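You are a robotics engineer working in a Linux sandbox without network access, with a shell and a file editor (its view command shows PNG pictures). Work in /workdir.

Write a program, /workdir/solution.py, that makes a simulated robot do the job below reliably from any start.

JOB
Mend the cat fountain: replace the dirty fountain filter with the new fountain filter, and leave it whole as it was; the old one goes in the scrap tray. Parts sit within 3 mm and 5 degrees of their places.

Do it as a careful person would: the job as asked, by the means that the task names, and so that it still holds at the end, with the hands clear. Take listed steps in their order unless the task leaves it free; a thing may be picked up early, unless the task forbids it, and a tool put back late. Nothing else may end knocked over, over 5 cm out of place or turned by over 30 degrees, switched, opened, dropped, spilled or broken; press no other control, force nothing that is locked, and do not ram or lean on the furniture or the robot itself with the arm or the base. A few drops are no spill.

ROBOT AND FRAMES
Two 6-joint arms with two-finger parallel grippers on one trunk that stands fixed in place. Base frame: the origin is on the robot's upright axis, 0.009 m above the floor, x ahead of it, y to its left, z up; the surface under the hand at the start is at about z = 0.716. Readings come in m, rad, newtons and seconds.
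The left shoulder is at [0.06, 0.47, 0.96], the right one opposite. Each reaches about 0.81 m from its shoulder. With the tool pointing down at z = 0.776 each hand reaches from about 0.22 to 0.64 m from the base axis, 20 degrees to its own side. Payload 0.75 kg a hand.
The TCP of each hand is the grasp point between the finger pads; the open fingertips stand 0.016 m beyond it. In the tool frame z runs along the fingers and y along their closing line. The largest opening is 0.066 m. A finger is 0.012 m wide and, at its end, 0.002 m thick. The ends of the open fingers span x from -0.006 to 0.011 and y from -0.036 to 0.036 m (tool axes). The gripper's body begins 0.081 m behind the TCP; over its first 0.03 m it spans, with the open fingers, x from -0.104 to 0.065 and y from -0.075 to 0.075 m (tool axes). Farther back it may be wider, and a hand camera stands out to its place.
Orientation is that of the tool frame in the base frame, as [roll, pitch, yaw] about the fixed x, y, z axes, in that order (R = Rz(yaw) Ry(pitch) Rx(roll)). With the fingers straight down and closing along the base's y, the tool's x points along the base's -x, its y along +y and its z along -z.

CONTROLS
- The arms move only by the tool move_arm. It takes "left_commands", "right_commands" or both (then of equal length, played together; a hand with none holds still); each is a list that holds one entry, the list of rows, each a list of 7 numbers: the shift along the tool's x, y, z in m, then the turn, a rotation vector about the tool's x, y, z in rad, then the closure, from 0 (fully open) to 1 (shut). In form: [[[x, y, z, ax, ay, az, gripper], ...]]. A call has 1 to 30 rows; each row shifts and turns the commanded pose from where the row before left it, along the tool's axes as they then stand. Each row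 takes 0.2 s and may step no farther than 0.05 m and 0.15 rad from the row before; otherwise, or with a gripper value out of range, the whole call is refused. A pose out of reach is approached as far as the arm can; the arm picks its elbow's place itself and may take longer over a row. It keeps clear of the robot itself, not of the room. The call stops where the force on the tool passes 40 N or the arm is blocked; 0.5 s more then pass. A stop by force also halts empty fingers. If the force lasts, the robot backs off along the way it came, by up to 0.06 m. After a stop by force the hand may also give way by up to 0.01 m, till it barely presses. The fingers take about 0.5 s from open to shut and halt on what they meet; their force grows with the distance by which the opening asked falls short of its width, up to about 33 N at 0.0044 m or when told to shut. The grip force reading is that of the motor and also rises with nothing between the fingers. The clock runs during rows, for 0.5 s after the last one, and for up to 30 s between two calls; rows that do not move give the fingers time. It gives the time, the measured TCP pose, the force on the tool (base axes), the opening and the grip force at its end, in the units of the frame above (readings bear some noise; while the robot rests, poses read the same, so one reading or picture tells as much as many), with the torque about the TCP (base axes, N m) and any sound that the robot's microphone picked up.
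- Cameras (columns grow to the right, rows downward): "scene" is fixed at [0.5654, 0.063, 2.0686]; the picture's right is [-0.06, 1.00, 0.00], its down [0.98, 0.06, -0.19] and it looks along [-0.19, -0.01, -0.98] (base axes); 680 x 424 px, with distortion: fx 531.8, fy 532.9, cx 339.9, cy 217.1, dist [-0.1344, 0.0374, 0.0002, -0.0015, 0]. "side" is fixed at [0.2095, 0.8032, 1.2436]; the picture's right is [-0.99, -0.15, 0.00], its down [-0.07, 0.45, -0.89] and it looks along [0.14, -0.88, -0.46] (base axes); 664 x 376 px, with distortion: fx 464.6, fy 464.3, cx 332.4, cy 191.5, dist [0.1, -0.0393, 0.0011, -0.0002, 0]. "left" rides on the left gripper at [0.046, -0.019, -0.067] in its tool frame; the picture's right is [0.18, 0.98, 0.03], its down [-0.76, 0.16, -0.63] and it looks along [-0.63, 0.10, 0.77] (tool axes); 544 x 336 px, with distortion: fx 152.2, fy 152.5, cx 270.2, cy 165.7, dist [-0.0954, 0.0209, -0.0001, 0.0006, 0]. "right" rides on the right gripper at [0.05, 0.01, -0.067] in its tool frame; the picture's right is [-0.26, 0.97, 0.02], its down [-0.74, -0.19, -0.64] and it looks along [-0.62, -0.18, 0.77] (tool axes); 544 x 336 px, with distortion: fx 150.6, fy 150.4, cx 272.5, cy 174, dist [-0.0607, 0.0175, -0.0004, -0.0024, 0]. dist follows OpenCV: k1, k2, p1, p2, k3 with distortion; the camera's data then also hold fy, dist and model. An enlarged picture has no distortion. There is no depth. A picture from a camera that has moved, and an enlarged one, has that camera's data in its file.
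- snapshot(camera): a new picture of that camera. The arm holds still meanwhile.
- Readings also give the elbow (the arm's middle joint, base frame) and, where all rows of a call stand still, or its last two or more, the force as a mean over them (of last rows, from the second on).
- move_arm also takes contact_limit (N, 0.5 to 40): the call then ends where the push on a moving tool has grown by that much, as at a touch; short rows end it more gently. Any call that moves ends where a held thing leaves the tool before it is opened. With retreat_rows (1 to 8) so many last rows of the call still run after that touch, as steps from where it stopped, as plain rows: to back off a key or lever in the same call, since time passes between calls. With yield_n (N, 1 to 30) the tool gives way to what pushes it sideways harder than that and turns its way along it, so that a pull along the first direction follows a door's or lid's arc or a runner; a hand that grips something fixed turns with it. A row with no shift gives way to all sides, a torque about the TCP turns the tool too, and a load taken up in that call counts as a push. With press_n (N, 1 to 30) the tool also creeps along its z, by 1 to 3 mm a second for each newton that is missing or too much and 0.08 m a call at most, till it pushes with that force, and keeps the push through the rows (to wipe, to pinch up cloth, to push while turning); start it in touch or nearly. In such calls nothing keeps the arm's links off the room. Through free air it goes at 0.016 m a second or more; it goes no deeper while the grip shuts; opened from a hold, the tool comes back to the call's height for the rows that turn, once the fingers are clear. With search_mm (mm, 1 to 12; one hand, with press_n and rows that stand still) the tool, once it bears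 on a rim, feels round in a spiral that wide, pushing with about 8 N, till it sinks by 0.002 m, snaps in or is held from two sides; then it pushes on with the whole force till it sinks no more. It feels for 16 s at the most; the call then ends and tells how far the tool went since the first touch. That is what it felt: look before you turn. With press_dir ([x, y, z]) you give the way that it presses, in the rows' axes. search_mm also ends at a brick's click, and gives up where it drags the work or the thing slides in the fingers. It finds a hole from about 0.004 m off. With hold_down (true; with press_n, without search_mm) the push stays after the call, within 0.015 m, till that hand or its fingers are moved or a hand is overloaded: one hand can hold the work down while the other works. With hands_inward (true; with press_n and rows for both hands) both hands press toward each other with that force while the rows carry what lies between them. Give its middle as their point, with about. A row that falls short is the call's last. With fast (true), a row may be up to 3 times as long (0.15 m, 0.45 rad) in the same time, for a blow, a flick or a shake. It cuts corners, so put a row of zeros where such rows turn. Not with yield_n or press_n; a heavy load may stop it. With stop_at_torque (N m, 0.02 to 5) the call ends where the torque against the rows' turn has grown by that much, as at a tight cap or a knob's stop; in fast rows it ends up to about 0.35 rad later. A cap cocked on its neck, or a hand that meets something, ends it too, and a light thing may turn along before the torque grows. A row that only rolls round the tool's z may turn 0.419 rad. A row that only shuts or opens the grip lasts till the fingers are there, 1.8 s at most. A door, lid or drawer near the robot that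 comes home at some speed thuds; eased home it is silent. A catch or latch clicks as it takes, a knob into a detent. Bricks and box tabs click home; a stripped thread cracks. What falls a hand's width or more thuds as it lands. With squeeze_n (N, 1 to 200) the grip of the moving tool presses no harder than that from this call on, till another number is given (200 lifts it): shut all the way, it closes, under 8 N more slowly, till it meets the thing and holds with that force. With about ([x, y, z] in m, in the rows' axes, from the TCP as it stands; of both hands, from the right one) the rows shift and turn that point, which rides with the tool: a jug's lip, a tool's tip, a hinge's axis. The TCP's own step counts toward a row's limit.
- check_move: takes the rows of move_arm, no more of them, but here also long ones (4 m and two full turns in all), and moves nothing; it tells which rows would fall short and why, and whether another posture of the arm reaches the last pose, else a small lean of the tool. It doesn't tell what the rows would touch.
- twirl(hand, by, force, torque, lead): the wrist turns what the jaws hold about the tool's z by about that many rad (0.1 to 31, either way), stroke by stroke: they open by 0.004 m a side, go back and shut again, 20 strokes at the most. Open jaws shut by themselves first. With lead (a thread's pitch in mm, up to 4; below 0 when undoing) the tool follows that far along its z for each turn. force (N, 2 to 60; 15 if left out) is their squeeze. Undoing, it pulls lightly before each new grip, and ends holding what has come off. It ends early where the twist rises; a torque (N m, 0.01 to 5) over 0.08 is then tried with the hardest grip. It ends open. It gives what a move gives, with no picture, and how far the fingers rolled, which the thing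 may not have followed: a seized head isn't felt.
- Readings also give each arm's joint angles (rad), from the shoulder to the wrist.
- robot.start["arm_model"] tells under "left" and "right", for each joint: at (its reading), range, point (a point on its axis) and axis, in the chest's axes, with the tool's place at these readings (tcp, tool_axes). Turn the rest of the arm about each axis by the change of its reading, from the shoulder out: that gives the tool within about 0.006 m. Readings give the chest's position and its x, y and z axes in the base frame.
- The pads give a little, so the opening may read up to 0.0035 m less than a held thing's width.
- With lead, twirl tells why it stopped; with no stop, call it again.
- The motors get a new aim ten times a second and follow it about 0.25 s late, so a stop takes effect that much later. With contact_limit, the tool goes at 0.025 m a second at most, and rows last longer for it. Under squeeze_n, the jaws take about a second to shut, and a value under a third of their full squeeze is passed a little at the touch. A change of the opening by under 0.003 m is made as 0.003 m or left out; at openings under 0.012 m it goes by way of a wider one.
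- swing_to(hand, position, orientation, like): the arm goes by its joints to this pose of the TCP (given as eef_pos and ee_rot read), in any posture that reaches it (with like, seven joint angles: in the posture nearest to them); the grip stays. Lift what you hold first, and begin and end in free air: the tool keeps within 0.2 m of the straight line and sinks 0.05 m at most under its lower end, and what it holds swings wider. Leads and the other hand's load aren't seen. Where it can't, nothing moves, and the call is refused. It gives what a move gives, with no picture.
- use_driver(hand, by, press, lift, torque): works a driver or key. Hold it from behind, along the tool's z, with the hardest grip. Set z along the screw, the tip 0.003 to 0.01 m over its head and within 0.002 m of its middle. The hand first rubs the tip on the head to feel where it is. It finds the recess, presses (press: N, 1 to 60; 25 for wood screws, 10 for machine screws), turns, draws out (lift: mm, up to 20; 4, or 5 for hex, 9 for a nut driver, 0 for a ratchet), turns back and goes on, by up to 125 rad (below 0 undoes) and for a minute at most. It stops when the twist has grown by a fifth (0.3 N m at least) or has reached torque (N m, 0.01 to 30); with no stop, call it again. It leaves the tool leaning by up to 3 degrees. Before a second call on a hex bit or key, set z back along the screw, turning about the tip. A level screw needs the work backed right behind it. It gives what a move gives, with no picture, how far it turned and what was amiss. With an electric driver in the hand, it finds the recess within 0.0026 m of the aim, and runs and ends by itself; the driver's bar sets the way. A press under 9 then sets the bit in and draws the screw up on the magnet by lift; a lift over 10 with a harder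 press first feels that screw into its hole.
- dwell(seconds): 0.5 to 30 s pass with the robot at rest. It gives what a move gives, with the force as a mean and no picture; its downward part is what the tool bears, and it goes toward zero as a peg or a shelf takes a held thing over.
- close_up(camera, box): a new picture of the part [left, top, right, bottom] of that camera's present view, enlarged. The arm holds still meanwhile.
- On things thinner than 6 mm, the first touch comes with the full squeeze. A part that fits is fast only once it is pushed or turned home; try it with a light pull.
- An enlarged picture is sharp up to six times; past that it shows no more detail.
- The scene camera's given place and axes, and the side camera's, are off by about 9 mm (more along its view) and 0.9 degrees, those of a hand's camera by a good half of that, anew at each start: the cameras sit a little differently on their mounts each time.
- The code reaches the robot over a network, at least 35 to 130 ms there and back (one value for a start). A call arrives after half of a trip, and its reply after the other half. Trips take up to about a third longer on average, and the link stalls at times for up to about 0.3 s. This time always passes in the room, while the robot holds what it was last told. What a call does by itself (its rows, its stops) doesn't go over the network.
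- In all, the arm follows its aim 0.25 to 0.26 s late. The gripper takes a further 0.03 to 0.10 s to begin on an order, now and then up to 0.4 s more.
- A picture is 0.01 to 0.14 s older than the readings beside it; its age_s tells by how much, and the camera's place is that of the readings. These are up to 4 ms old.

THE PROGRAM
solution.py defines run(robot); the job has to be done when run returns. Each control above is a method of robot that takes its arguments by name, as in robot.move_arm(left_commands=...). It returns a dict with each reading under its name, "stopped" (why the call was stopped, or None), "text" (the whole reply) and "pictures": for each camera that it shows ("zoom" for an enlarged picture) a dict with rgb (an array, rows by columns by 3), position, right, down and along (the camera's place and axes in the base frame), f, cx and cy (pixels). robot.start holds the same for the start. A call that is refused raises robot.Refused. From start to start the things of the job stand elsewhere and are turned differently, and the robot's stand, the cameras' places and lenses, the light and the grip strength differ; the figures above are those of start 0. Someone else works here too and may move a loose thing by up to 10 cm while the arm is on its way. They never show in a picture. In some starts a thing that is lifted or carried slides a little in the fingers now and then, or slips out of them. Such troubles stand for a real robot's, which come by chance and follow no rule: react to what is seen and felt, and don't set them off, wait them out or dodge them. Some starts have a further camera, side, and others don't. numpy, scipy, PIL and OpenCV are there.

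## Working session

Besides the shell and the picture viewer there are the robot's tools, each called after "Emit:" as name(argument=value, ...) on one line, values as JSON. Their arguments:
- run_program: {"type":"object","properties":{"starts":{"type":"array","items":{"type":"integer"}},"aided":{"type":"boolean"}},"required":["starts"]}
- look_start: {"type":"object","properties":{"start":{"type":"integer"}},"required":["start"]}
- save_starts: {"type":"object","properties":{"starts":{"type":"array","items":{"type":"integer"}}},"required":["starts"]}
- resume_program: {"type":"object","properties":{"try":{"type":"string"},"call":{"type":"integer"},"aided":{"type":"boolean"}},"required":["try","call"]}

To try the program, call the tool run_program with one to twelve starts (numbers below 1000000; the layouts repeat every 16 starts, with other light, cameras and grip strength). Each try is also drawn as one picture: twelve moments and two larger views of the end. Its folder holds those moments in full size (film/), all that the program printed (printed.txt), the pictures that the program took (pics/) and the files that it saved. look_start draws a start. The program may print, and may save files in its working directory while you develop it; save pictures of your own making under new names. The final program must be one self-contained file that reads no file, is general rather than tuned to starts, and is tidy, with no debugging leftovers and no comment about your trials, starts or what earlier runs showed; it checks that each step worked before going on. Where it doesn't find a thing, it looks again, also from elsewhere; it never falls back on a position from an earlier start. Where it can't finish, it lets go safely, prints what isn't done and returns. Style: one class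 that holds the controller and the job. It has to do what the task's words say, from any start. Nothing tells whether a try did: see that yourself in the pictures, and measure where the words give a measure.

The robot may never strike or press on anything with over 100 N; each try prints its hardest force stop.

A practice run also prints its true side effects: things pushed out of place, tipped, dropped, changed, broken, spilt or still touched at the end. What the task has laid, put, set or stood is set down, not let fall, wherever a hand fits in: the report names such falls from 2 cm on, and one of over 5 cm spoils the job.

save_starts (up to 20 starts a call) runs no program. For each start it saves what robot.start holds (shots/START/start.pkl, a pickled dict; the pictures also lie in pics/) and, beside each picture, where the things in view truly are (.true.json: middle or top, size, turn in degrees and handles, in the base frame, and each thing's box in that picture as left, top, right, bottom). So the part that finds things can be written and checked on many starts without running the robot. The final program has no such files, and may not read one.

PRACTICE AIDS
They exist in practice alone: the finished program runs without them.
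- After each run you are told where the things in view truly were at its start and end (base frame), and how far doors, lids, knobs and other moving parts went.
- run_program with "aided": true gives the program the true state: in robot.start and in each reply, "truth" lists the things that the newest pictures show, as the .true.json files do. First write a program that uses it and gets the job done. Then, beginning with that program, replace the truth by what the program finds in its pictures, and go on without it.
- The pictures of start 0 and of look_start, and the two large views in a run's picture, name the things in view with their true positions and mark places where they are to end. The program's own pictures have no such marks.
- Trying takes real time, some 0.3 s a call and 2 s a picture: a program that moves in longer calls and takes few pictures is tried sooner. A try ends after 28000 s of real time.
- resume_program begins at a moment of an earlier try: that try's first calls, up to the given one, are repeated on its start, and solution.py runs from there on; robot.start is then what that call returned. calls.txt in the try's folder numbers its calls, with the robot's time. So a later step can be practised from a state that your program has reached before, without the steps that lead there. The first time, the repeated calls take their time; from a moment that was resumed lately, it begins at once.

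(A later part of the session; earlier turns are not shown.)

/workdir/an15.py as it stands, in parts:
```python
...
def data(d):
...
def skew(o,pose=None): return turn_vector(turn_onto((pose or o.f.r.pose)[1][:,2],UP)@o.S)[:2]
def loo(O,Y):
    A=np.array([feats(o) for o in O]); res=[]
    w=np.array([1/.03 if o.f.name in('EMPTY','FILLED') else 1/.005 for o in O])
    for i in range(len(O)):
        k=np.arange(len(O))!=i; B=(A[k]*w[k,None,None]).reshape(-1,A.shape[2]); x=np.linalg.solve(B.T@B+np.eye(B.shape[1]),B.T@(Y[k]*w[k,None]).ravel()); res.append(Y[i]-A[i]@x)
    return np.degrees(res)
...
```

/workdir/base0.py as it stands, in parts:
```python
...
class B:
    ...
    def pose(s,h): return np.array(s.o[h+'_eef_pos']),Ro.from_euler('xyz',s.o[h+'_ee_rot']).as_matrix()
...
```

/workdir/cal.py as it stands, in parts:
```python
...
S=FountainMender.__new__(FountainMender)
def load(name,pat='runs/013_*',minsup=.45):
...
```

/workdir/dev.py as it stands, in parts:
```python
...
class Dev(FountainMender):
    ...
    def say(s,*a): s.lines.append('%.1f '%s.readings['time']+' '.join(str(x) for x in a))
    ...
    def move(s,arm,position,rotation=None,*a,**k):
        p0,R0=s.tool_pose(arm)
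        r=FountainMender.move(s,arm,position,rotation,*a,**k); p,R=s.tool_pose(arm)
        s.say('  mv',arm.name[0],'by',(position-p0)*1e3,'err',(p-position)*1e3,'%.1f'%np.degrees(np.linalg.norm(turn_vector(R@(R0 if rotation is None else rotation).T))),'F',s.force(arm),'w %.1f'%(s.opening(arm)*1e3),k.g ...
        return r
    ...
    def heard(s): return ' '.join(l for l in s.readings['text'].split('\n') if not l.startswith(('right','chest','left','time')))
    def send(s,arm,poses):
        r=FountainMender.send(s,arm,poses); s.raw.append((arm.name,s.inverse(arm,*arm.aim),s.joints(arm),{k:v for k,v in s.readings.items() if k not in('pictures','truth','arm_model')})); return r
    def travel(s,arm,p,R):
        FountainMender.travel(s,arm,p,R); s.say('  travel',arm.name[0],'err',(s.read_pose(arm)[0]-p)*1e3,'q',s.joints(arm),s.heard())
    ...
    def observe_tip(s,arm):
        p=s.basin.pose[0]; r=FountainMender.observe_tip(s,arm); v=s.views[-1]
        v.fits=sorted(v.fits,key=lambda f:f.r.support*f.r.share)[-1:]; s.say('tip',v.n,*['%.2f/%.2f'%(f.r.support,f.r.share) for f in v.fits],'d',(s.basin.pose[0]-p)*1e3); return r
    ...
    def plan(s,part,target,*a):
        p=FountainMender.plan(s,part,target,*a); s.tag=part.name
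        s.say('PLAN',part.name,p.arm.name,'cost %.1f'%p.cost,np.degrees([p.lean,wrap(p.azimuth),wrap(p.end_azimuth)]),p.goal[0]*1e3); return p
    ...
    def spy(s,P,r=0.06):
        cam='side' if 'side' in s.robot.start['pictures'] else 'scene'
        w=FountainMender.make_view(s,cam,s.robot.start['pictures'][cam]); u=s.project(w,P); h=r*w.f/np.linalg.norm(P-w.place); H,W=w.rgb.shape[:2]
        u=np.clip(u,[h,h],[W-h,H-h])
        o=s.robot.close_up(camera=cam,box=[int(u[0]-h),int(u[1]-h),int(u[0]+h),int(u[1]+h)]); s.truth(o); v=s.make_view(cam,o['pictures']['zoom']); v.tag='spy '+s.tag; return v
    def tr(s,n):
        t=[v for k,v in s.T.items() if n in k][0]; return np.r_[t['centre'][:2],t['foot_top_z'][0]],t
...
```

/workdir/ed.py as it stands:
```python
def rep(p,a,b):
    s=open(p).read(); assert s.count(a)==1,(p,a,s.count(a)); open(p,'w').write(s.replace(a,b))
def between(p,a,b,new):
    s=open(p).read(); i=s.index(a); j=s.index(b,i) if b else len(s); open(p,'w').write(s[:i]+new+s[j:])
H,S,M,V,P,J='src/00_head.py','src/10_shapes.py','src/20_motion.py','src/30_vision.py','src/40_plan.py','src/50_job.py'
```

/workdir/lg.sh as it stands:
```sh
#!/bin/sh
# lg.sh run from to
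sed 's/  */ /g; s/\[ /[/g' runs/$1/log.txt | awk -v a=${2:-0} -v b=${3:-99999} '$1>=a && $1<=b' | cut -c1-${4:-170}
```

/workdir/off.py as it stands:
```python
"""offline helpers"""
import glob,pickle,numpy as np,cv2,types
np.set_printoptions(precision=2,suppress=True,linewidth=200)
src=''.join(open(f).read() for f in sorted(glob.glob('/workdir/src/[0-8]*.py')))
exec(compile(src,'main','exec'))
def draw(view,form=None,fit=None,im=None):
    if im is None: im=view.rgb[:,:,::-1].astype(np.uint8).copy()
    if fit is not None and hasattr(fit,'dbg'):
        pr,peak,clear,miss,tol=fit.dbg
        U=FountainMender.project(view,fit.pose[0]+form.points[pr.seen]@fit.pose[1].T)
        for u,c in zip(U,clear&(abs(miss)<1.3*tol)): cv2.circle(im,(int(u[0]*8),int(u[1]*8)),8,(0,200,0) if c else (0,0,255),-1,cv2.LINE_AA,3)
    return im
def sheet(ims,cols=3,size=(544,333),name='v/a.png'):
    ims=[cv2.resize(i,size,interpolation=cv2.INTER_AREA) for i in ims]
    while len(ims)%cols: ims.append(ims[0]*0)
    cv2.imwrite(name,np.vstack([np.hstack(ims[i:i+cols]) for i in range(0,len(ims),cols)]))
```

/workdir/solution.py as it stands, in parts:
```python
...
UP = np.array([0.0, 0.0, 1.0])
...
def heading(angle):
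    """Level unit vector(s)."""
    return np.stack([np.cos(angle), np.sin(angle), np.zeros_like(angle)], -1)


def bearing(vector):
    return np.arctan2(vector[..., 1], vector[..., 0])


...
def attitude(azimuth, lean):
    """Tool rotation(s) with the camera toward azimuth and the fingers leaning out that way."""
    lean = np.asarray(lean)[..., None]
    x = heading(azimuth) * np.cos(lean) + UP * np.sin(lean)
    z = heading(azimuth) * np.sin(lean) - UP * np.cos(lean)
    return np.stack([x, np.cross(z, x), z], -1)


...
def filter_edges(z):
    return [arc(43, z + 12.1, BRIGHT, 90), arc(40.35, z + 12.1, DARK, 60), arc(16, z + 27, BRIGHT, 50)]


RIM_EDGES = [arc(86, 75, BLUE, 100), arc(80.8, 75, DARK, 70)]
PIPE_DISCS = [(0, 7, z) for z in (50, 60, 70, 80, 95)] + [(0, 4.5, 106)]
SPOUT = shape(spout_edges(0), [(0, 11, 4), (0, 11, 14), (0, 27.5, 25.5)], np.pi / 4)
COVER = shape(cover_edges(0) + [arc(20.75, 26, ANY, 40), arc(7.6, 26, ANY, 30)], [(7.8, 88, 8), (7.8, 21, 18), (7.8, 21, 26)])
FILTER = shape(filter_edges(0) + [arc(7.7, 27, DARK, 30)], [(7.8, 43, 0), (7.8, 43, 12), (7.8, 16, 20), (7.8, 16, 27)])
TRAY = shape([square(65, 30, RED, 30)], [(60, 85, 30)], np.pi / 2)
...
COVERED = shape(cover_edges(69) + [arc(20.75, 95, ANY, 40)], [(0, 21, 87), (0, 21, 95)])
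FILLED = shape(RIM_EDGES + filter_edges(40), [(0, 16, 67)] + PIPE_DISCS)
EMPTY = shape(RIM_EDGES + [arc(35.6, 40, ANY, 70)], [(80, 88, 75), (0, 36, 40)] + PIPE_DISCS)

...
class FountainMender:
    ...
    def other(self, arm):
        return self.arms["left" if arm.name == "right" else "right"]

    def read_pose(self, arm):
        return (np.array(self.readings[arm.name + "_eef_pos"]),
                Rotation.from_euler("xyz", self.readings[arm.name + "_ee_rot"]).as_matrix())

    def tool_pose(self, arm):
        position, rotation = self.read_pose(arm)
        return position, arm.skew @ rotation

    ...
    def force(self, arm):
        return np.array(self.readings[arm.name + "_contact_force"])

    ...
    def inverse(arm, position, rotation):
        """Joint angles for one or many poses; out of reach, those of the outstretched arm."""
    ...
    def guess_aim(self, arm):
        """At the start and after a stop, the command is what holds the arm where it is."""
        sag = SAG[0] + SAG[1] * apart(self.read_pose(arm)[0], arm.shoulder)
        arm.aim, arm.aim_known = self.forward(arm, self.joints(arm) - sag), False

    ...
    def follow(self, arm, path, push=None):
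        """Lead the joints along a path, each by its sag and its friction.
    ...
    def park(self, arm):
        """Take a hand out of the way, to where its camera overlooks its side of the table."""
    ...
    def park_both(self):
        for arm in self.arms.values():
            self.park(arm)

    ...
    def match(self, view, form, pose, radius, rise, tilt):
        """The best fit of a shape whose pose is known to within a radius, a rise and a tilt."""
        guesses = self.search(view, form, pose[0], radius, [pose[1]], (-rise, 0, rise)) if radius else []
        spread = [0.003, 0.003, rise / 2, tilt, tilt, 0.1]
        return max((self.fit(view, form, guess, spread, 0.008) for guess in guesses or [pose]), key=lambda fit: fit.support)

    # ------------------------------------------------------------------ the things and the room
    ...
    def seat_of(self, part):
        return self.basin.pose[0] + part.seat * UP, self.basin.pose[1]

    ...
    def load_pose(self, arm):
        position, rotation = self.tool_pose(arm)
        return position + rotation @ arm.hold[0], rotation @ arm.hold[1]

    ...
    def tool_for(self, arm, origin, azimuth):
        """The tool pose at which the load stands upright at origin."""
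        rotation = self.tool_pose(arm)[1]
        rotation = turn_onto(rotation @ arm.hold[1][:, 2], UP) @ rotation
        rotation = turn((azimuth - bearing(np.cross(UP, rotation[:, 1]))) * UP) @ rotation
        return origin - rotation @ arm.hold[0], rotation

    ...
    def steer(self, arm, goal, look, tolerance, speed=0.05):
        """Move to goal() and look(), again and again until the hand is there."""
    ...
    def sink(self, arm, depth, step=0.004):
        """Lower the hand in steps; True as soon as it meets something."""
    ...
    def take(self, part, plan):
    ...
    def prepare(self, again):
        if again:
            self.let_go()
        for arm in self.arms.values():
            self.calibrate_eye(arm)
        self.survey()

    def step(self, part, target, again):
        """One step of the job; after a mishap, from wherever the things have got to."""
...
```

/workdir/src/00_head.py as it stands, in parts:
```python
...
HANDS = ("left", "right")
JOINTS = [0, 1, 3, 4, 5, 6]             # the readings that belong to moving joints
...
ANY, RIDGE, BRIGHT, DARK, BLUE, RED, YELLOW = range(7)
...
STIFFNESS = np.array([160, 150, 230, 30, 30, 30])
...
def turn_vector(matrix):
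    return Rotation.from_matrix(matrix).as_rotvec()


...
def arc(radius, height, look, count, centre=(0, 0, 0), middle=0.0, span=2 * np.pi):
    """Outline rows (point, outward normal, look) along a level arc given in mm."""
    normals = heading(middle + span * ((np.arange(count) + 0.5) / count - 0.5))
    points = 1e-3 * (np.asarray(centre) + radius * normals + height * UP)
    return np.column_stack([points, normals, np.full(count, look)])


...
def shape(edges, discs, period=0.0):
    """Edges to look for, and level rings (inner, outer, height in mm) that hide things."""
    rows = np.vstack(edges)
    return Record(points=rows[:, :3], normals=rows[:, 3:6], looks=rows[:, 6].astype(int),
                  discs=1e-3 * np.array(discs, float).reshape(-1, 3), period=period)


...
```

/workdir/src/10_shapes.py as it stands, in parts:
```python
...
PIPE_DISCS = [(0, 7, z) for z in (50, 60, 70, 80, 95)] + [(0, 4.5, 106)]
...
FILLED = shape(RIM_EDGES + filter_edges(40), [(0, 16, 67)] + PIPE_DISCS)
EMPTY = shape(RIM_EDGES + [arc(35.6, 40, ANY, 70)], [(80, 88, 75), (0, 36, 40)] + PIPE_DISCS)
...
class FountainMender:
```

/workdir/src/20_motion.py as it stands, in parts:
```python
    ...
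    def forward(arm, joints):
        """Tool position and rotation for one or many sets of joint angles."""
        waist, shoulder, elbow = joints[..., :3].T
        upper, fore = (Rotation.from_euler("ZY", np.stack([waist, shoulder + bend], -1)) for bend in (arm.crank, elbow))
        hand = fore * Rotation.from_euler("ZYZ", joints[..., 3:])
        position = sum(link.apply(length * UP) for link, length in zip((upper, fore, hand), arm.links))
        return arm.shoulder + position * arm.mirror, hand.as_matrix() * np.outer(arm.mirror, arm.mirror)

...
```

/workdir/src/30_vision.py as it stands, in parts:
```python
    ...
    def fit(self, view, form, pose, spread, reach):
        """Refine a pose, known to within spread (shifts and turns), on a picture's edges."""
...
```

```bash
cd /workdir && cat > cal3.py <<'EOF'
from cal import *
import an15
DD=[[o for o in an15.data(d) if o.arm.name==h] for d in sorted(glob.glob('runs/015_*'))+['runs/014_start3','runs/014_start13'] for h in HANDS]
def build(nb=100,nw=0,ni=70,nf=0,ns=30,ro=86):
    rim=[arc(ro,75,BLUE,nb),arc(ro,75,BRIGHT,nw),arc(80.8,75,DARK,ni),arc(81,7.9,DARK,nf)]
    return dict(FILLED=shape(rim+[arc(43,52.1,BRIGHT,90),arc(16,67,BRIGHT,50)],[(0,43,52),(0,16,67)]+PIPE_DISCS),EMPTY=shape(rim+[arc(35.4,40,ANY,60),arc(7.2,95,BRIGHT,ns)],[(80,88,75),(0,36,40)]+PIPE_DISCS))
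for kw in (dict(),dict(nf=50),dict(nf=50,ns=60),dict(nb=70,nw=50,nf=50),dict(nb=70,nw=50,nf=50,ni=0),dict(nb=70,nw=50,nf=50,ro=85.6),dict(nb=70,nw=50,ro=85.6)):
    F=build(**kw); E={}
    for O in DD:
        if len(O)<12: continue
        Y=[];Su=[]
        for o in O:
            r=o.f.r
            if o.f.name in F: o.v.rgb=o.v.rgb.astype(np.float32); r=S.fit(o.v,F[o.f.name],o.f.pose,o.f.spread,o.f.reach)
            Y.append(an15.skew(o,r.pose)); Su.append(r.support)
        for o,r,su in zip(O,an15.loo(O,np.array(Y)),Su): E.setdefault(o.f.name,[]).append((np.linalg.norm(r),su))
    print(kw,*[(k,np.percentile(np.array(E[k])[:,0],[50,80,95,100]).round(1).tolist(),np.percentile(np.array(E[k])[:,1],[0,50]).round(2).tolist()) for k in F])
EOF
python3 cal3.py
```

```text
{} ('FILLED', [0.8, 1.5, 1.7, 2.0], [0.84, 0.93]) ('EMPTY', [0.4, 1.4, 4.3, 6.8], [0.44, 0.85])
{'nf': 50} ('FILLED', [0.8, 1.3, 1.4, 1.6], [0.78, 0.87]) ('EMPTY', [0.5, 1.4, 3.0, 4.5], [0.42, 0.82])
{'nf': 50, 'ns': 60} ('FILLED', [0.8, 1.3, 1.4, 1.6], [0.78, 0.87]) ('EMPTY', [0.5, 1.6, 3.4, 3.9], [0.35, 0.81])
{'nb': 70, 'nw': 50, 'nf': 50} ('FILLED', [0.8, 1.3, 1.5, 1.6], [0.78, 0.83]) ('EMPTY', [0.5, 1.2, 1.6, 1.7], [0.76, 0.81])
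{'nb': 70, 'nw': 50, 'nf': 50, 'ni': 0} ('FILLED', [0.8, 1.1, 1.4, 1.5], [0.75, 0.84]) ('EMPTY', [0.6, 1.1, 1.6, 1.7], [0.69, 0.78])
{'nb': 70, 'nw': 50, 'nf': 50, 'ro': 85.6} ('FILLED', [0.8, 1.3, 1.5, 1.6], [0.75, 0.81]) ('EMPTY', [0.8, 1.5, 1.6, 1.7], [0.7, 0.78])
{'nb': 70, 'nw': 50, 'ro': 85.6} ('FILLED', [0.7, 1.3, 1.6, 1.9], [0.76, 0.88]) ('EMPTY', [0.5, 1.0, 4.8, 8.3], [0.59, 0.8])
```

```bash
cd /workdir && python3 - <<'EOF'
from ed import *
rep(S,'RIM_EDGES = [arc(86, 75, BLUE, 100), arc(80.8, 75, DARK, 70)]','BASIN_EDGES = [arc(86, 75, BLUE, 70), arc(86, 75, BRIGHT, 50), arc(80.8, 75, DARK, 60), arc(81, 7.9, DARK, 50)]')
rep(S,'FILLED = shape(RIM_EDGES + filter_edges(40), [(0, 16, 67)] + PIPE_DISCS)','FILLED = shape(BASIN_EDGES + filter_edges(40), [(0, 43, 52), (0, 16, 67)] + BASIN_DISCS)')
rep(S,'EMPTY = shape(RIM_EDGES + [arc(35.6, 40, ANY, 70)], [(80, 88, 75), (0, 36, 40)] + PIPE_DISCS)','EMPTY = shape(BASIN_EDGES + [arc(35.4, 40, ANY, 60), arc(7.2, 95, BRIGHT, 30)], BASIN_DISCS)')
rep(S,'PIPE_DISCS = [(0, 7, z) for z in (50, 60, 70, 80, 95)] + [(0, 4.5, 106)]','BASIN_DISCS = [(80, 88, 75), (0, 36, 40), (0, 4.5, 106)] + [(0, 7, z) for z in (50, 60, 70, 80, 95)]')
rep(S,'arc(43, z + 12.1, BRIGHT, 90), arc(40.35, z + 12.1, DARK, 60), arc','arc(43, z + 12.1, BRIGHT, 90), arc')
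rep(S,'filter_edges(0) + [arc(7.7, 27, DARK, 30)]','filter_edges(0) + [arc(40.35, 12.1, DARK, 30), arc(7.7, 27, DARK, 30)]')
rep(V,'''        return max((self.fit(view, form, guess, spread, 0.008) for guess in guesses or [pose]), key=lambda fit: fit.support)
''','''        first = max((self.fit(view, form, guess, spread, 0.008) for guess in guesses or [pose]), key=lambda fit: fit.support)
        return max(first, self.fit(view, form, first.pose, spread, 0.005), key=lambda fit: fit.support)
''')
EOF
cat > e10.py <<'EOF'
def main(s):
    s.prepare(False); s.step(s.spout,None,False)
    part=s.cover; plan=s.plan(part,None); arm=plan.arm; s.park(s.other(arm)); s.take(part,plan)
    def gap(): return (s.load_pose(arm)[0]-s.seat_of(part)[0])*1e3
    def tru():
        s.spy(s.basin.pose[0]+.08*UP,.1); b,tb=s.tr('basin'); c,tc=s.tr('cover'); return 'basin',b*1e3,tb['yaw'],'cover',(c-b)*1e3,tc['yaw'],tc['tilt']
    for n,(yaw,ang,how) in enumerate([(0,0,'own'),(0,2,'builtin'),(11,4,'own'),(-11,1,'builtin'),(7,3,'own'),(22,5,'own'),(-16,5,'builtin'),(16,2,'own')]):
        az=plan.azimuth+np.radians(yaw); off=0.002*heading(float(ang))
        goal=lambda h,o=0: s.tool_for(arm,s.basin.pose[0]+h*UP+o,az)
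        s.move(arm,s.tool_pose(arm)[0]+(0.037-gap()[2]*1e-3)*UP,None,.04)
        s.steer(arm,lambda:goal(.106),lambda:s.observe_tip(arm),.0015)
        s.steer(arm,lambda:goal(.095,off),lambda:s.observe_tip(arm),.0012,.03)
        s.sink(arm,.036); s.say('EXP',n,yaw,how,'contact',gap())
        if how=='own':
            centre,R=goal(.09)
            for r in (1,1.7,2.4,1.5,3):
                if gap()[2]<2.5: break
                p=s.tool_pose(arm)[0]; c=np.r_[centre[:2],p[2]-.004]
                a=bearing(p-c)+np.linspace(0,2*np.pi,13); P=np.vstack([p-.004*UP,c+r*1e-3*heading(a),c])
                s.follow(arm,s.inverse(arm,P,np.tile(arm.skew.T@R,(len(P),1,1))),np.zeros(3)); g=gap(); F=s.force(arm)
                s.sink(arm,.03); s.say('EXP  wiggle',r,g,F,'sunk',gap())
        else:
            for k in range(2):
                if gap()[2]<2.5: break
                R=s.tool_pose(arm)[1]
                s.readings.update(s.robot.move_arm(**{arm.name+'_commands':[[[0,0,0,0,0,0,1.]]*3]},press_n=6,search_mm=4,press_dir=(-R[2]).tolist()))
                s.say('EXP  search',gap(),s.force(arm),s.heard()); s.guess_aim(arm)
                s.move(arm,s.tool_pose(arm)[0]+.002*UP,None,push=np.zeros(3)); s.sink(arm,.03); s.say('EXP  sunk',gap())
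        s.say('EXP  end',*tru())
        if how!='own':
            s.move(arm,s.tool_pose(arm)[0]+(0.07-gap()[2]*1e-3)*UP,None,.04); p,R=s.read_pose(arm)
            s.readings.update(s.robot.swing_to(hand=arm.name,position=p.tolist(),like=s.readings[arm.name+'_joint angles'],orientation=Rotation.from_matrix(R).as_euler('xyz').tolist())); arm.aim,arm.aim_known=(p,R),True
EOF
cat src/*.py dev.py e10.py > solution.py
```

```text
(no output)
```

Emit:
run_program(starts=[0,1], aided=true)

```text
start 0: the program ran to its end; ended at 74 s after 54 calls; force stops 0; side effects: cf spout is still touched; picture: runs/016_start0/film.png
truly, at the start (base frame, m): cat fountain basin middle [0.408, 0.036, 0.77], turned -103.0 degrees; new fountain filter middle [0.35, 0.242, 0.73], turned 140.0 degrees; fountain cover middle [0.408, 0.036, 0.798], turned -103.0 degrees; flower spout middle [0.408, 0.036, 0.828], turned -103.0 degrees; scrap top [0.475, -0.134, 0.72], turned -85.0 degrees; scrap tray middle [0.475, -0.134, 0.731], turned -85.0 degrees; leaflet middle [0.645, 0.035, 0.812], turned -95.0 degrees
truly, at the end (base frame, m): cat fountain basin middle [0.41, 0.036, 0.77], turned -104.0 degrees; new fountain filter middle [0.35, 0.242, 0.73], turned 140.0 degrees; fountain cover middle [0.41, 0.036, 0.798], turned -104.0 degrees; flower spout middle [0.501, 0.194, 0.765], turned -84.0 degrees; scrap top [0.475, -0.134, 0.72], turned -85.0 degrees; leaflet middle [0.645, 0.035, 0.812], turned -95.0 degrees; scrap tray middle [0.475, -0.134, 0.731], turned -85.0 degrees; nose cone middle [0.58, 0.529, 0.726], turned -82.0 degrees
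the place for the flower spout is not free

start 1: the program ran to its end; ended at 234 s after 202 calls; force stops 0; side effects: cf top is still touched; picture: runs/016_start1/film.png
truly, at the start (base frame, m): cat fountain basin middle [0.435, -0.15, 0.775], turned -90.0 degrees; new fountain filter middle [0.464, 0.003, 0.735], turned 97.0 degrees; fountain cover middle [0.435, -0.15, 0.804], turned -90.0 degrees; flower spout middle [0.435, -0.15, 0.833], turned -90.0 degrees; scrap top [0.356, -0.328, 0.725], turned -95.0 degrees; scrap tray middle [0.356, -0.328, 0.736], turned -95.0 degrees; leaflet middle [0.646, -0.291, 0.817], turned -87.0 degrees; nose cone middle [0.534, 0.346, 0.731], turned -94.0 degrees
truly, at the end (base frame, m): cat fountain basin middle [0.434, -0.143, 0.775], turned -90.0 degrees; new fountain filter middle [0.464, 0.003, 0.735], turned 97.0 degrees; fountain cover middle [0.445, -0.14, 0.836], turned -83.0 degrees; flower spout middle [0.266, -0.163, 0.737], turned -75.0 degrees; dirty fountain filter middle [0.435, -0.143, 0.775], turned -90.0 degrees; scrap top [0.356, -0.328, 0.725], turned -95.0 degrees; scrap tray middle [0.356, -0.328, 0.736], turned -95.0 degrees; leaflet middle [0.646, -0.291, 0.817], turned -87.0 degrees
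the right hand does not get to its place
```

```bash
cd /workdir && for r in 0 1; do ./lg.sh 016_start$r 0 9999 260| grep -E "EXP|TROUBLE"; done
```

```text
73.8 TROUBLE the place for the flower spout is not free
105.1 EXP 0 0 own contact [3.1 1.3 20.3]
110.8 EXP wiggle 1 [2.8 1.2 20.5] [12.1 8.2 -5.7] sunk [5.4 3.3 20.3]
120.3 EXP wiggle 1.7 [1.2 1.1 16.1] [16.2 10.5 -7.8] sunk [3.6 3. -0.2]
120.3 EXP end basin [439. -146. 721.] -90.0 cover [1. 0. 70.] -90.0 0
134.9 EXP 1 0 builtin contact [-0.2 1.2 -0.1]
134.9 EXP end basin [440. -145. 721.] -90.0 cover [0. 1. 70.] -90.0 0
148.7 EXP 2 11 own contact [0.6 -0. 5.5]
154.4 EXP wiggle 1 [1.7 1.1 5.6] [13.7 7.7 -2.2] sunk [3.3 2.4 5.4]
160.1 EXP wiggle 1.7 [2.8 1.8 5.8] [13.4 10. -3.5] sunk [4.1 3. 5.3]
165.8 EXP wiggle 2.4 [2.3 1.4 5.5] [14.1 10.4 -4.5] sunk [3.6 2.6 5.2]
171.4 EXP wiggle 1.5 [2.7 1.9 5.6] [14.8 10.1 -3.9] sunk [4.1 2.5 5.1]
177.1 EXP wiggle 3 [2.5 1.2 5.7] [14.5 8.1 -4.2] sunk [4.6 3.1 5.3]
177.1 EXP end basin [444. -142. 721.] -88.0 cover [1. 0. 72.] -78.0 2
188.0 EXP 3 -11 builtin contact [1.4 2.6 20.7]
197.5 EXP search [-4.8 3.4 6.4] [-6. -4. 0.5] the right tool went since the first touch: [-0.006, 0.0012, -0.0144] stopped in row 3 (right hand): it sank and bears again, or is held from two sides; the commanded pose is now the measured one
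200.6 EXP sunk [-3.5 5.3 6.3]
217.3 EXP search [-1.5 3.3 0.8] [14.7 5.1 8.5] the right tool went since the first touch: [0.0012, -0.0027, -0.006]
220.6 EXP sunk [-2.3 3.1 0.7]
220.6 EXP end basin [443. -140. 721.] -90.0 cover [0. 0. 70.] -106.0 0
233.9 TROUBLE the right hand does not get to its place
```

```bash
cd /workdir && ./lg.sh 016_start0 66 80 130; ./lg.sh 016_start1 99 121 130 | grep -v load;  ./lg.sh 016_start1 220 235 130 | grep -v load
```

```text
66.3 mv l by [0. 0. 3.1] err [-0.3 0.5 -0.7] 0.1 F [-2.2 2.3 -8.9] w 52.9 
66.3 load 18 0.99/0.84 grip-pad [0.4 -0.1 -0.2] turn [-0.6 -5.4 -0.2]
68.9 mv l by [83.3 158.3 0.2] err [1.9 -1.1 -1.5] 0.3 F [17.3 -7.8 -4.5] w 52.9 
68.9 load 19 1.00/0.84 grip-pad [0.5 -0.1 -0.2] turn [-0. -0.2 -0. ]
71.1 mv l by [-1.9 1.1 -80.5] err [-1.4 0.9 -0.9] 0.1 F [5. -3.1 4.6] w 52.9 
71.1 load 20 1.00/0.84 grip-pad [0.5 -0.1 -0.2] turn [0. 0. 0.]
72.5 mv l by [1.4 -0.9 -8.1] err [3.7 -0.3 2. ] 0.3 F [-13.4 6.2 5.2] w 52.9 
73.8 mv l by [0. 0. -8.] err [4.7 -1.5 4.9] 1.0 F [-5.1 1.9 4.5] w 52.9 [0. 0. 0.] 
73.8 LANDED [8.9 -1.9 34.9]
73.8 TROUBLE the place for the flower spout is not free
99.4 mv r by [1.9 2.1 4.6] err [-1.5 -0.3 -0.4] 0.3 F [-0.3 -1.5 -10.7] w 38.3 
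99.4 tip 30 0.82/1.00 d [0.2 0.1 -0. ]
100.6 mv r by [1.7 0.4 0.4] err [-0.9 -1.2 -1.2] 0.3 F [-13.2 -7.7 0.2] w 38.3 
100.6 tip 32 0.85/1.00 d [0.1 -0.4 0. ]
101.8 mv r by [1. 0.8 1.2] err [0.1 0.9 0.7] 0.3 F [-6.9 -4.9 -2.4] w 38.3 
101.8 tip 34 0.88/1.00 d [0.5 0.5 0. ]
103.0 mv r by [0. 0. -4.] err [-0.1 -0.7 -1.7] 0.3 F [0.9 0.6 4.2] w 38.3 [0. 0. 0.] 
104.0 mv r by [0.1 0.7 -2.3] err [0.8 0.1 1.8] 0.3 F [-13.2 -10.3 6.8] w 38.3 [0. 0. 0.] 
105.1 mv r by [-0.8 -0.1 -5.8] err [1.3 0.6 5.6] 0.6 F [-5.3 -5.7 12.6] w 38.3 [0. 0. 0.] 
105.1 EXP 0 0 own contact [3.1 1.3 20.3]
109.6 mv r by [0. 0. -4.] err [0.4 0. 3.5] 0.5 F [1.6 -0.7 14.5] w 38.3 [0. 0. 0.] 
110.8 mv r by [-0.4 0. -7.5] err [2.3 1.8 7.7] 1.1 F [-18.4 -11.2 11.8] w 38.3 [0. 0. 0.] 
110.8 EXP wiggle 1 [2.8 1.2 20.5] [12.1 8.2 -5.7] sunk [5.4 3.3 20.3]
115.3 mv r by [0. 0. -4.] err [0.2 0. -1.5] 0.2 F [2.1 2. 3.7] w 38.3 [0. 0. 0.] 
116.3 mv r by [-0.2 0. -2.5] err [0.3 0.1 -1. ] 0.3 F [4.5 2.2 5.1] w 38.3 [0. 0. 0.] 
117.2 mv r by [-0.3 -0.1 -3. ] err [0.1 0.1 -0.4] 0.2 F [1.3 2.1 5.1] w 38.3 [0. 0. 0.] 
118.2 mv r by [-0.1 -0.1 -3.6] err [0.8 0. -0.1] 0.3 F [-8.6 -6.6 5.4] w 38.3 [0. 0. 0.] 
119.2 mv r by [-0.8 0. -3.9] err [1.5 0.5 3.7] 0.7 F [-1.9 -2.5 10.4] w 38.3 [0. 0. 0.] 
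120.3 mv r by [-1.5 -0.5 -7.7] err [2.2 1.5 7.6] 0.9 F [-3.9 -4.8 15.1] w 38.3 [0. 0. 0.] 
120.3 EXP wiggle 1.7 [1.2 1.1 16.1] [16.2 10.5 -7.8] sunk [3.6 3. -0.2]
120.3 EXP end basin [439. -146. 721.] -90.0 cover [1. 0. 70.] -90.0 0
220.6 mv r by [0.4 0.1 -7.7] err [-0.3 -0.1 7.6] 0.6 F [-3. -6.5 24.5] w 38.3 [0. 0. 0.] 
220.6 EXP sunk [-2.3 3.1 0.7]
220.6 EXP end basin [443. -140. 721.] -90.0 cover [0. 0. 70.] -106.0 0
223.2 mv r by [0. 0. 69.3] err [-9.3 -2.8 -17.1] 2.9 F [-1. -0.9 -11.8] w 38.3 
225.2 mv r by [0. 0. -13.1] err [-0.7 -0.7 -0.8] 0.2 F [2.3 2. 4.6] w 38.3 
226.9 mv r by [16.5 0.7 0.8] err [-0.8 -0.6 -0.4] 0.3 F [-13.3 -7.5 0.1] w 38.3 
226.9 tip 60 0.57/1.00 d [0. 0. 0.]
228.3 mv r by [-1.3 0.8 -10.3] err [1.3 0.9 5.5] 0.9 F [1.5 -1.8 13.8] w 38.3 
228.3 tip 62 0.63/1.00 d [-4.4 0.4 0.1]
229.7 mv r by [-5.7 -0.6 -5.6] err [5.1 0.6 5.5] 0.9 F [16. 7.7 5. ] w 38.3 
229.7 tip 64 0.70/1.00 d [-0.3 -0.3 0. ]
231.1 mv r by [-5.5 -0.8 -5.5] err [5.4 0.8 5.3] 1.2 F [15. 5.7 11.8] w 38.3 
231.1 tip 66 0.75/1.00 d [-0.1 -0.2 0. ]
232.5 mv r by [-5.5 -1.2 -5.5] err [5.4 1.1 5.4] 1.3 F [15.6 6.3 13.9] w 38.3 
232.5 tip 68 0.75/1.00 d [-0. -0.3 -0. ]
233.9 mv r by [-5.5 -1.3 -5.4] err [5.4 1.2 5.4] 1.4 F [14.3 5.8 12.4] w 38.3 
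233.9 tip 70 0.77/1.00 d [-0.1 -0.2 -0. ]
233.9 TROUBLE the right hand does not get to its place
```

```bash
cd /workdir && cat > an16.py <<'EOF'
from off import *
import sys
raw,arms=pickle.load(open('runs/%s/raw.pkl'%sys.argv[1],'rb')); a,b=float(sys.argv[2]),float(sys.argv[3]); last={}
np.set_printoptions(precision=1,formatter={'float':lambda x:'%6.1f'%x})
for n,c,q,o in raw:
    if a<=o['time']<=b and n in last: print('%.1f'%o['time'],n[0],'dq',((q-last[n])*1e3)[[0,1,2,4]],'lag',((q-c)*1e3)[[0,1,2,4]])
    last[n]=q
print(arms[n].trim*1e3)
EOF
python3 an16.py 016_start0 60 75; python3 an16.py 015_start0 414 434;  python3 an16.py 015_start1 228 244
```

```text
65.3 r dq [-816.6 -1011.1  253.2  824.9] lag [   1.8   21.2   -2.4   -1.8]
66.3 l dq [  -0.2   -6.3    2.6    2.7] lag [  -0.2   45.4   21.5   -7.8]
68.9 l dq [-377.3 -142.7  296.9 -144.4] lag [   2.9   54.0  -19.8   12.6]
71.1 l dq [  -2.0  145.5   59.8 -169.4] lag [   2.2    6.8   -1.2    5.4]
72.5 l dq [  -0.5   25.1  -25.4   -2.1] lag [  -3.0   10.9    2.6   15.5]
73.8 l dq [   0.1   12.6  -10.0  -16.5] lag [   0.1    4.3    6.9    6.6]
[[   0.0    0.0    0.0    0.0    0.0    0.0]
 [   0.3    6.7   -3.0   -5.1   -2.3   -1.2]
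 [  -0.2    2.9   -1.1   -1.5    3.7    1.4]]
415.7 l dq [ 895.1  516.8 -860.8  207.7] lag [  -1.1    5.1   18.0   -5.0]
417.3 l dq [  -4.5   38.8   16.9  -39.7] lag [   0.2   10.8   -4.9   10.5]
418.9 l dq [  -2.2    1.9  -19.7    9.0] lag [   3.3   25.6   12.5   -1.5]
420.6 l dq [  -0.7   17.2   17.3  -27.8] lag [   0.0    8.3    0.0    7.8]
422.0 l dq [  -0.9    1.8   -8.3    3.5] lag [   2.5    9.0   15.7   -4.1]
423.6 l dq [  -0.1    0.3   -3.4   -1.0] lag [  -4.0   48.9   13.1    0.7]
425.0 l dq [   1.2   -1.8   11.0  -10.1] lag [   1.0   49.1    1.9   -0.0]
426.4 l dq [  -0.4   -0.0    0.2    4.2] lag [   3.4   24.2   22.9  -11.2]
427.9 l dq [  -1.0    4.6    5.5  -12.3] lag [  -1.0    6.7    2.4    1.3]
428.9 l dq [  -0.2    8.7    0.1   -4.4] lag [  -4.4    8.9    7.6    5.0]
429.9 l dq [   0.5    7.2    0.2   -8.1] lag [  -3.9    9.5   -1.9    5.0]
431.0 l dq [  -0.5    0.4    7.0   -9.2] lag [  -1.2    3.1    3.0    3.7]
432.0 l dq [  -0.7    0.6   -0.5   -0.8] lag [  -0.7    2.2   -2.9   12.6]
433.4 l dq [  -2.8    4.6    8.8  -19.5] lag [  -3.5   -0.1    4.2    0.9]
[[   0.0    0.0    0.0    0.0    0.0    0.0]
 [  -0.3    3.8    4.7   -3.4   -4.1   -4.7]
 [   0.3    1.2   -4.7   -0.2   -1.3   -1.6]]
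228.7 r dq [-481.8 -129.4  221.9  -36.4] lag [  -3.3   51.8   -1.8   -2.9]
230.2 r dq [   2.5   42.4   25.9  -52.6] lag [  -7.4    9.7    0.5    1.9]
231.5 r dq [  -1.1   -2.8    0.1   -0.1] lag [ -10.1   52.0    7.0    2.8]
232.6 r dq [   2.6   -6.6    0.8   -4.4] lag [  -9.3   46.8    7.4    0.5]
233.9 r dq [   6.3    4.1   -0.4   -6.6] lag [  -8.3    6.0   20.4   -4.8]
235.3 r dq [  -4.3   27.7    2.3  -15.6] lag [  -3.3   10.6   -1.4    5.2]
236.5 r dq [   7.6   -1.4    0.4   -3.8] lag [  -4.5   51.7   -2.0    3.2]
237.7 r dq [  -4.6   -2.0   -1.9    2.0] lag [  -3.0   50.3    4.7    2.8]
238.9 r dq [   1.9   -0.5    8.2  -10.8] lag [  -5.4   21.6    4.9   -8.7]
240.1 r dq [  -0.8   -0.1  -12.3   11.8] lag [  -2.2   22.2   12.0   -4.8]
241.3 r dq [  -1.5   10.3   -1.2   -4.8] lag [  -1.5   10.8   -2.1    8.2]
242.3 r dq [   2.1    5.0    0.4   -6.7] lag [  -5.3    7.7   -4.2   11.3]
243.2 r dq [  -0.0   -0.6    3.3   -9.4] lag [   0.6   -1.1   -3.3   11.6]
[[   0.0    0.0    0.0    0.0    0.0    0.0]
 [  -4.3    3.0    8.9    4.7  -12.0  -11.0]
 [  -7.0    0.2    6.1    4.2  -11.6  -12.0]]
```

```bash
cd /workdir && cat plot.py | head -30; cat > an17.py <<'EOF'
from off import *
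import sys
rows=[]
for r,h in (('015_start1','right'),('015_start2','left'),('015_start8','left')):
    raw,arms=pickle.load(open('runs/%s/raw.pkl'%r,'rb')); D=[(o['time'],q,c) for n,c,q,o in raw if n==h and o['time']<360]
    t=np.array([d[0] for d in D])[1:]; Q=np.array([d[1] for d in D]); L=(Q-np.array([d[2] for d in D]))[1:]; dq=np.diff(Q,axis=0); ims=[]
    for j in (0,2,4,5):
        im=np.full((200,520,3),255,np.uint8); k=(10,0,3.5,0,5,5)[j]
        for y in(-10,0,10): cv2.line(im,(0,int(100-k*y)),(520,int(100-k*y)),(200,200,200))
        for i in range(len(t)): cv2.circle(im,(int(i*515/len(t)),int(100-k*1e3*L[i,j])),3 if abs(dq[i,j])>.01 else 1,(0,0,255) if dq[i,j]>0 else (255,0,0),-1)
        cv2.putText(im,f'{r} {h} j{j}',(4,14),0,.45,(0,0,0),1); ims.append(im)
    rows.append(np.vstack(ims))
cv2.imwrite('v/a.png',np.hstack(rows))
EOF
python3 an17.py
```

```text
import numpy as np, cv2
def panel(series,title,w=620,h=250):
    im=np.full((h,w,3),255,np.uint8); lo=min(np.nanmin(s) for s in series); hi=max(np.nanmax(s) for s in series); hi+=1e-9
    Y=lambda v:int(h-12-(v-lo)/(hi-lo)*(h-24))
    st=10**np.floor(np.log10((hi-lo)/2)); 
    if (hi-lo)/st>10: st*=2
    for g in np.arange(np.ceil(lo/st)*st,hi,st):
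        cv2.line(im,(40,Y(g)),(w,Y(g)),(220,220,220),1); cv2.putText(im,f'{g:.4g}',(0,Y(g)+4),0,0.4,(0,0,0),1)
    for s,c in zip(series,[(255,0,0),(0,0,255),(0,0,0),(0,160,0),(200,0,200),(0,160,200)]):
        P=np.array([(40+i*(w-45)/max(1,len(s)-1),Y(v)) for i,v in enumerate(s) if np.isfinite(v)],np.int32); cv2.polylines(im,[P],False,c,1,cv2.LINE_AA)
        for p in P: cv2.circle(im,tuple(map(int,p)),2,c,-1)
    cv2.putText(im,str(title),(50,14),0,0.5,(0,0,0),1); return im
def save(panels,name,cols=2):
    while len(panels)%cols: panels.append(panels[0]*0)
    cv2.imwrite(name,np.vstack([np.hstack(panels[i:i+cols]) for i in range(0,len(panels),cols)]))
```

View /workdir/v/a.png

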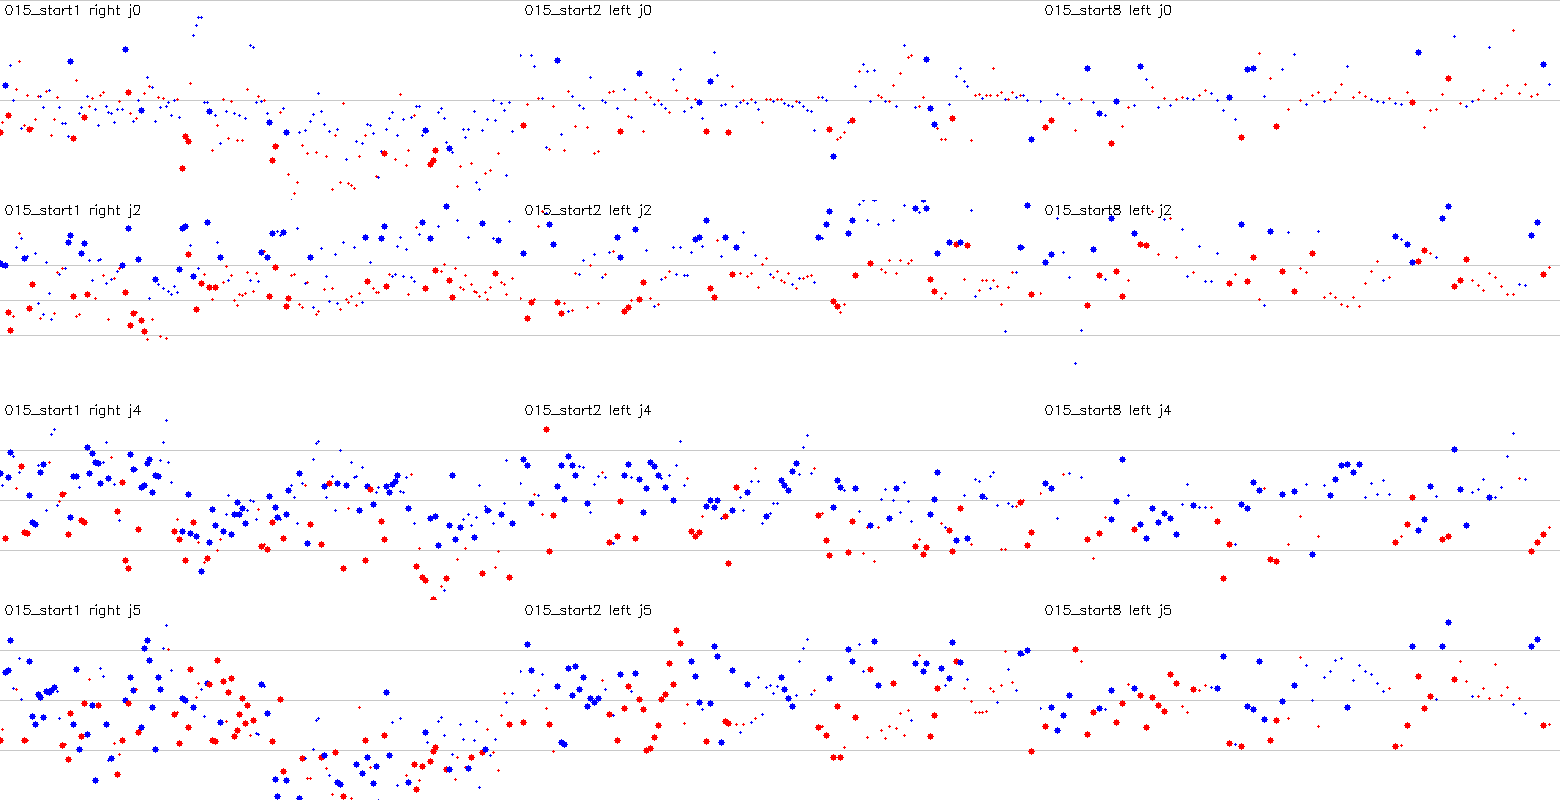

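```bash
cd /workdir && cat > an18.py <<'EOF'
from off import *
def jac(a,q):
    P,Rs=FountainMender.forward(a,q+1e-5*np.eye(6)); p,R=FountainMender.forward(a,q)
    return np.c_[(P-p)/1e-5,np.array([turn_vector(r@R.T) for r in Rs])/1e-5]
def get(r,h,tmax=1e9):
    raw,arms=pickle.load(open('runs/%s/raw.pkl'%r,'rb')); D=[(o,q,c) for n,c,q,o in raw if n==h and o['time']<tmax]; a=arms[h]
    Q=np.array([d[1] for d in D]); C=np.array([d[2] for d in D]); J=np.array([d[0][h+'_joint angles'] for d in D])[:,JOINTS]
    T=np.array([jac(a,d[1])@np.r_[d[0][h+'_contact_force'],d[0][h+'_torque']] for d in D]); t=np.array([d[0]['time'] for d in D])
    return Record(Q=Q,C=C,J=J,T=T,t=t,a=a,D=D)
if __name__=='__main__':
  for r,h in (('015_start1','right'),('015_start2','left'),('015_start8','left')):
    g=get(r,h,360); print(r,g.D[5][0][h+'_joint angles'],g.D[5][0][h+'_ee_rot'],g.D[5][0][h+'_eef_pos'])
    print(' Q-J mean',(g.Q-g.J).mean(0)*1e3,'sd',(g.Q-g.J).std(0)*1e3)
    P,R=FountainMender.forward(g.a,g.J); print(' pos diff sd',(P-np.array([d[0][h+'_eef_pos'] for d in g.D])).std(0)*1e3)
    for nm,X in(('Q',g.Q),('J',g.J)):
        L=np.diff(X-g.C,axis=0); T=np.diff(g.T,axis=0); k=-(L*T).sum(0)/(T*T).sum(0); print(' ',nm,'K',1/k,'resid',np.median(abs(L+k*T),0)*1e3*1.48/1.41)
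  g=get('015_start1','right',360); E=(g.Q-g.C+g.T/STIFFNESS)*1e3
  for i in range(0,len(E)-6,12): print('%.0f'%g.t[i],E[i:i+6].mean(0).round(1))
EOF
python3 an18.py
```

```text
015_start1 [0.55, 0.606, 0.0, 1.473, 0.44, 1.077, 1.363] [3.115, -0.384, 2.119] [0.4362, -0.1516, 0.8424]
 Q-J mean [ 0.49  0.42 -0.74 -0.59  0.56  1.81] sd [0.72 0.82 0.98 1.76 1.23 1.89]
 pos diff sd [0.3  0.28 0.36]
  Q K [-579.3  -234.59 -522.53 -464.31 2649.36 -109.48] resid [1.88 8.31 3.34 4.07 4.26 5.21]
  J K [-581.07 -235.88 -522.11 -715.29 2948.15 -103.22] resid [1.88 8.4  3.55 3.95 4.06 4.37]
015_start2 [0.782, 0.754, 0.0, 1.18, 0.454, 1.157, 1.592] [-3.138, -0.422, -2.156] [0.3909, 0.0284, 0.8492]
 Q-J mean [ 0.16 -0.57  0.54  0.27 -0.01  0.63] sd [0.58 0.76 1.1  1.59 1.18 1.51]
 pos diff sd [0.28 0.25 0.27]
  Q K [-10597.34   -289.69   -590.08   -580.53   8924.75    -30.26] resid [1.29 6.7  3.42 2.95 3.22 4.8 ]
  J K [-16003.85   -288.38   -586.87   -679.18   4924.28    -29.95] resid [1.26 7.49 3.82 2.97 3.14 4.27]
015_start8 [0.634, 0.73, 0.0, 1.627, 1.491, 0.819, 0.995] [3.107, -1.017, -1.62] [0.4125, 0.0305, 0.8266]
 Q-J mean [ 0.12  0.83 -0.79  0.07  0.2   0.78] sd [0.65 0.79 1.22 1.43 1.26 1.4 ]
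 pos diff sd [0.28 0.28 0.35]
  Q K [-1467.47  -216.01  -529.97  -134.85 -5044.71   -67.63] resid [1.17 7.6  3.78 3.06 3.42 3.47]
  J K [-1141.22  -216.09  -541.05  -128.43 -4798.39   -65.38] resid [1.04 8.1  3.2  3.39 3.96 3.46]
11 [ 4.2  1.3  8.  -4.6 49.2  2.5]
69 [-2.2  3.2 -2.5 -0.8  5.8 -2. ]
83 [-0.2 26.8 13.6 -5.2  5.6 -4.2]
104 [ 0.6 -3.1 11.9 -3.  55.4 -5.4]
123 [ 0.5 17.4  3.4 -0.3 17.  -1.3]
142 [  0.7   2.4   4.5 -12.4  54.9   8.3]
169 [ 11.2  45.6   9.2  10.4 -19.1   1. ]
186 [ -0.6 -11.1  -3.4  -2.   -1.5  -0.3]
199 [ 0.6 37.3 20.7 13.  17.6 -6.4]
232 [ -9.8  48.6   3.7   6.1 -19.7 -20.2]
246 [ -4.   25.4   3.6   7.6   1.7 -15. ]
260 [ -4.9   4.5   5.5   2.4  11.5 -11.7]
278 [  1.4   4.8  16.9   3.7  45.2 -15.9]
293 [-4.5 24.7 19.2  3.8  3.8 -9.5]
334 [ -7.2  58.    6.6   1.2 -50.5 -12.7]
348 [-3.  23.3  8.4  5.7 -7.7 -8.2]
```

```bash
cd /workdir && cat > e11.py <<'EOF'
def main(s):
    s.park_both(); arm=s.arms['right']; P=np.array([.43,-.15,.93]); R=attitude(1.24,.42)
    s.travel(arm,P,R); p0,R0=arm.aim; h=heading(bearing(P-arm.shoulder)); B=np.array([h,np.cross(UP,h),UP])
    def go(d,n=1):
        a=arm.aim[0]; b=p0+np.array(d)@B*1e-3; s.send(arm,[(a+(b-a)*(k+1)/n,R0) for k in range(n)]); return (B@(s.read_pose(arm)[0]-p0)*1e3).round(1)
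    o=[]
    for k in range(6): go([0,0,30],3); o.append(go([0,0,-10],5))
    s.say('EXP cycle\n',np.array(o).T)
    s.say('EXP down\n',np.array([go([0,0,-10-k]) for k in range(1,16)]).T)
    s.say('EXP radial\n',np.array([go([.7*k,0,-25]) for k in [*range(1,13),*range(11,-13,-1)]]).T)
    s.say('EXP tang\n',np.array([go([-8.4,.5*k,-25]) for k in [*range(1,11),*range(9,-9,-1)]]).T)
    o=[]
    for k in range(4): s.readings.update(s.robot.dwell(seconds=2)); o.append((B@(s.read_pose(arm)[0]-p0)*1e3).round(1))
    s.say('EXP dwell\n',np.array(o).T)
EOF
cat src/*.py dev.py e11.py > solution.py
```

```text
(no output)
```

Emit:
run_program(starts=[1], aided=true)

```text
start 1: the program ran to its end; ended at 107 s after 101 calls; force stops 0; side effects: none; picture: runs/017_start1/film.png
truly, at the start (base frame, m): cat fountain basin middle [0.435, -0.15, 0.775], turned -90.0 degrees; new fountain filter middle [0.464, 0.003, 0.735], turned 97.0 degrees; fountain cover middle [0.435, -0.15, 0.804], turned -90.0 degrees; flower spout middle [0.435, -0.15, 0.833], turned -90.0 degrees; scrap top [0.356, -0.328, 0.725], turned -95.0 degrees; scrap tray middle [0.356, -0.328, 0.736], turned -95.0 degrees; leaflet middle [0.646, -0.291, 0.817], turned -87.0 degrees; nose cone middle [0.534, 0.346, 0.731], turned -94.0 degrees
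truly, at the end (base frame, m): cat fountain basin middle [0.435, -0.15, 0.775], turned -90.0 degrees; new fountain filter middle [0.464, 0.003, 0.735], turned 97.0 degrees; fountain cover middle [0.435, -0.15, 0.804], turned -90.0 degrees; flower spout middle [0.435, -0.15, 0.833], turned -90.0 degrees; scrap top [0.356, -0.328, 0.725], turned -95.0 degrees; scrap tray middle [0.356, -0.328, 0.736], turned -95.0 degrees; leaflet middle [0.646, -0.291, 0.817], turned -87.0 degrees
```

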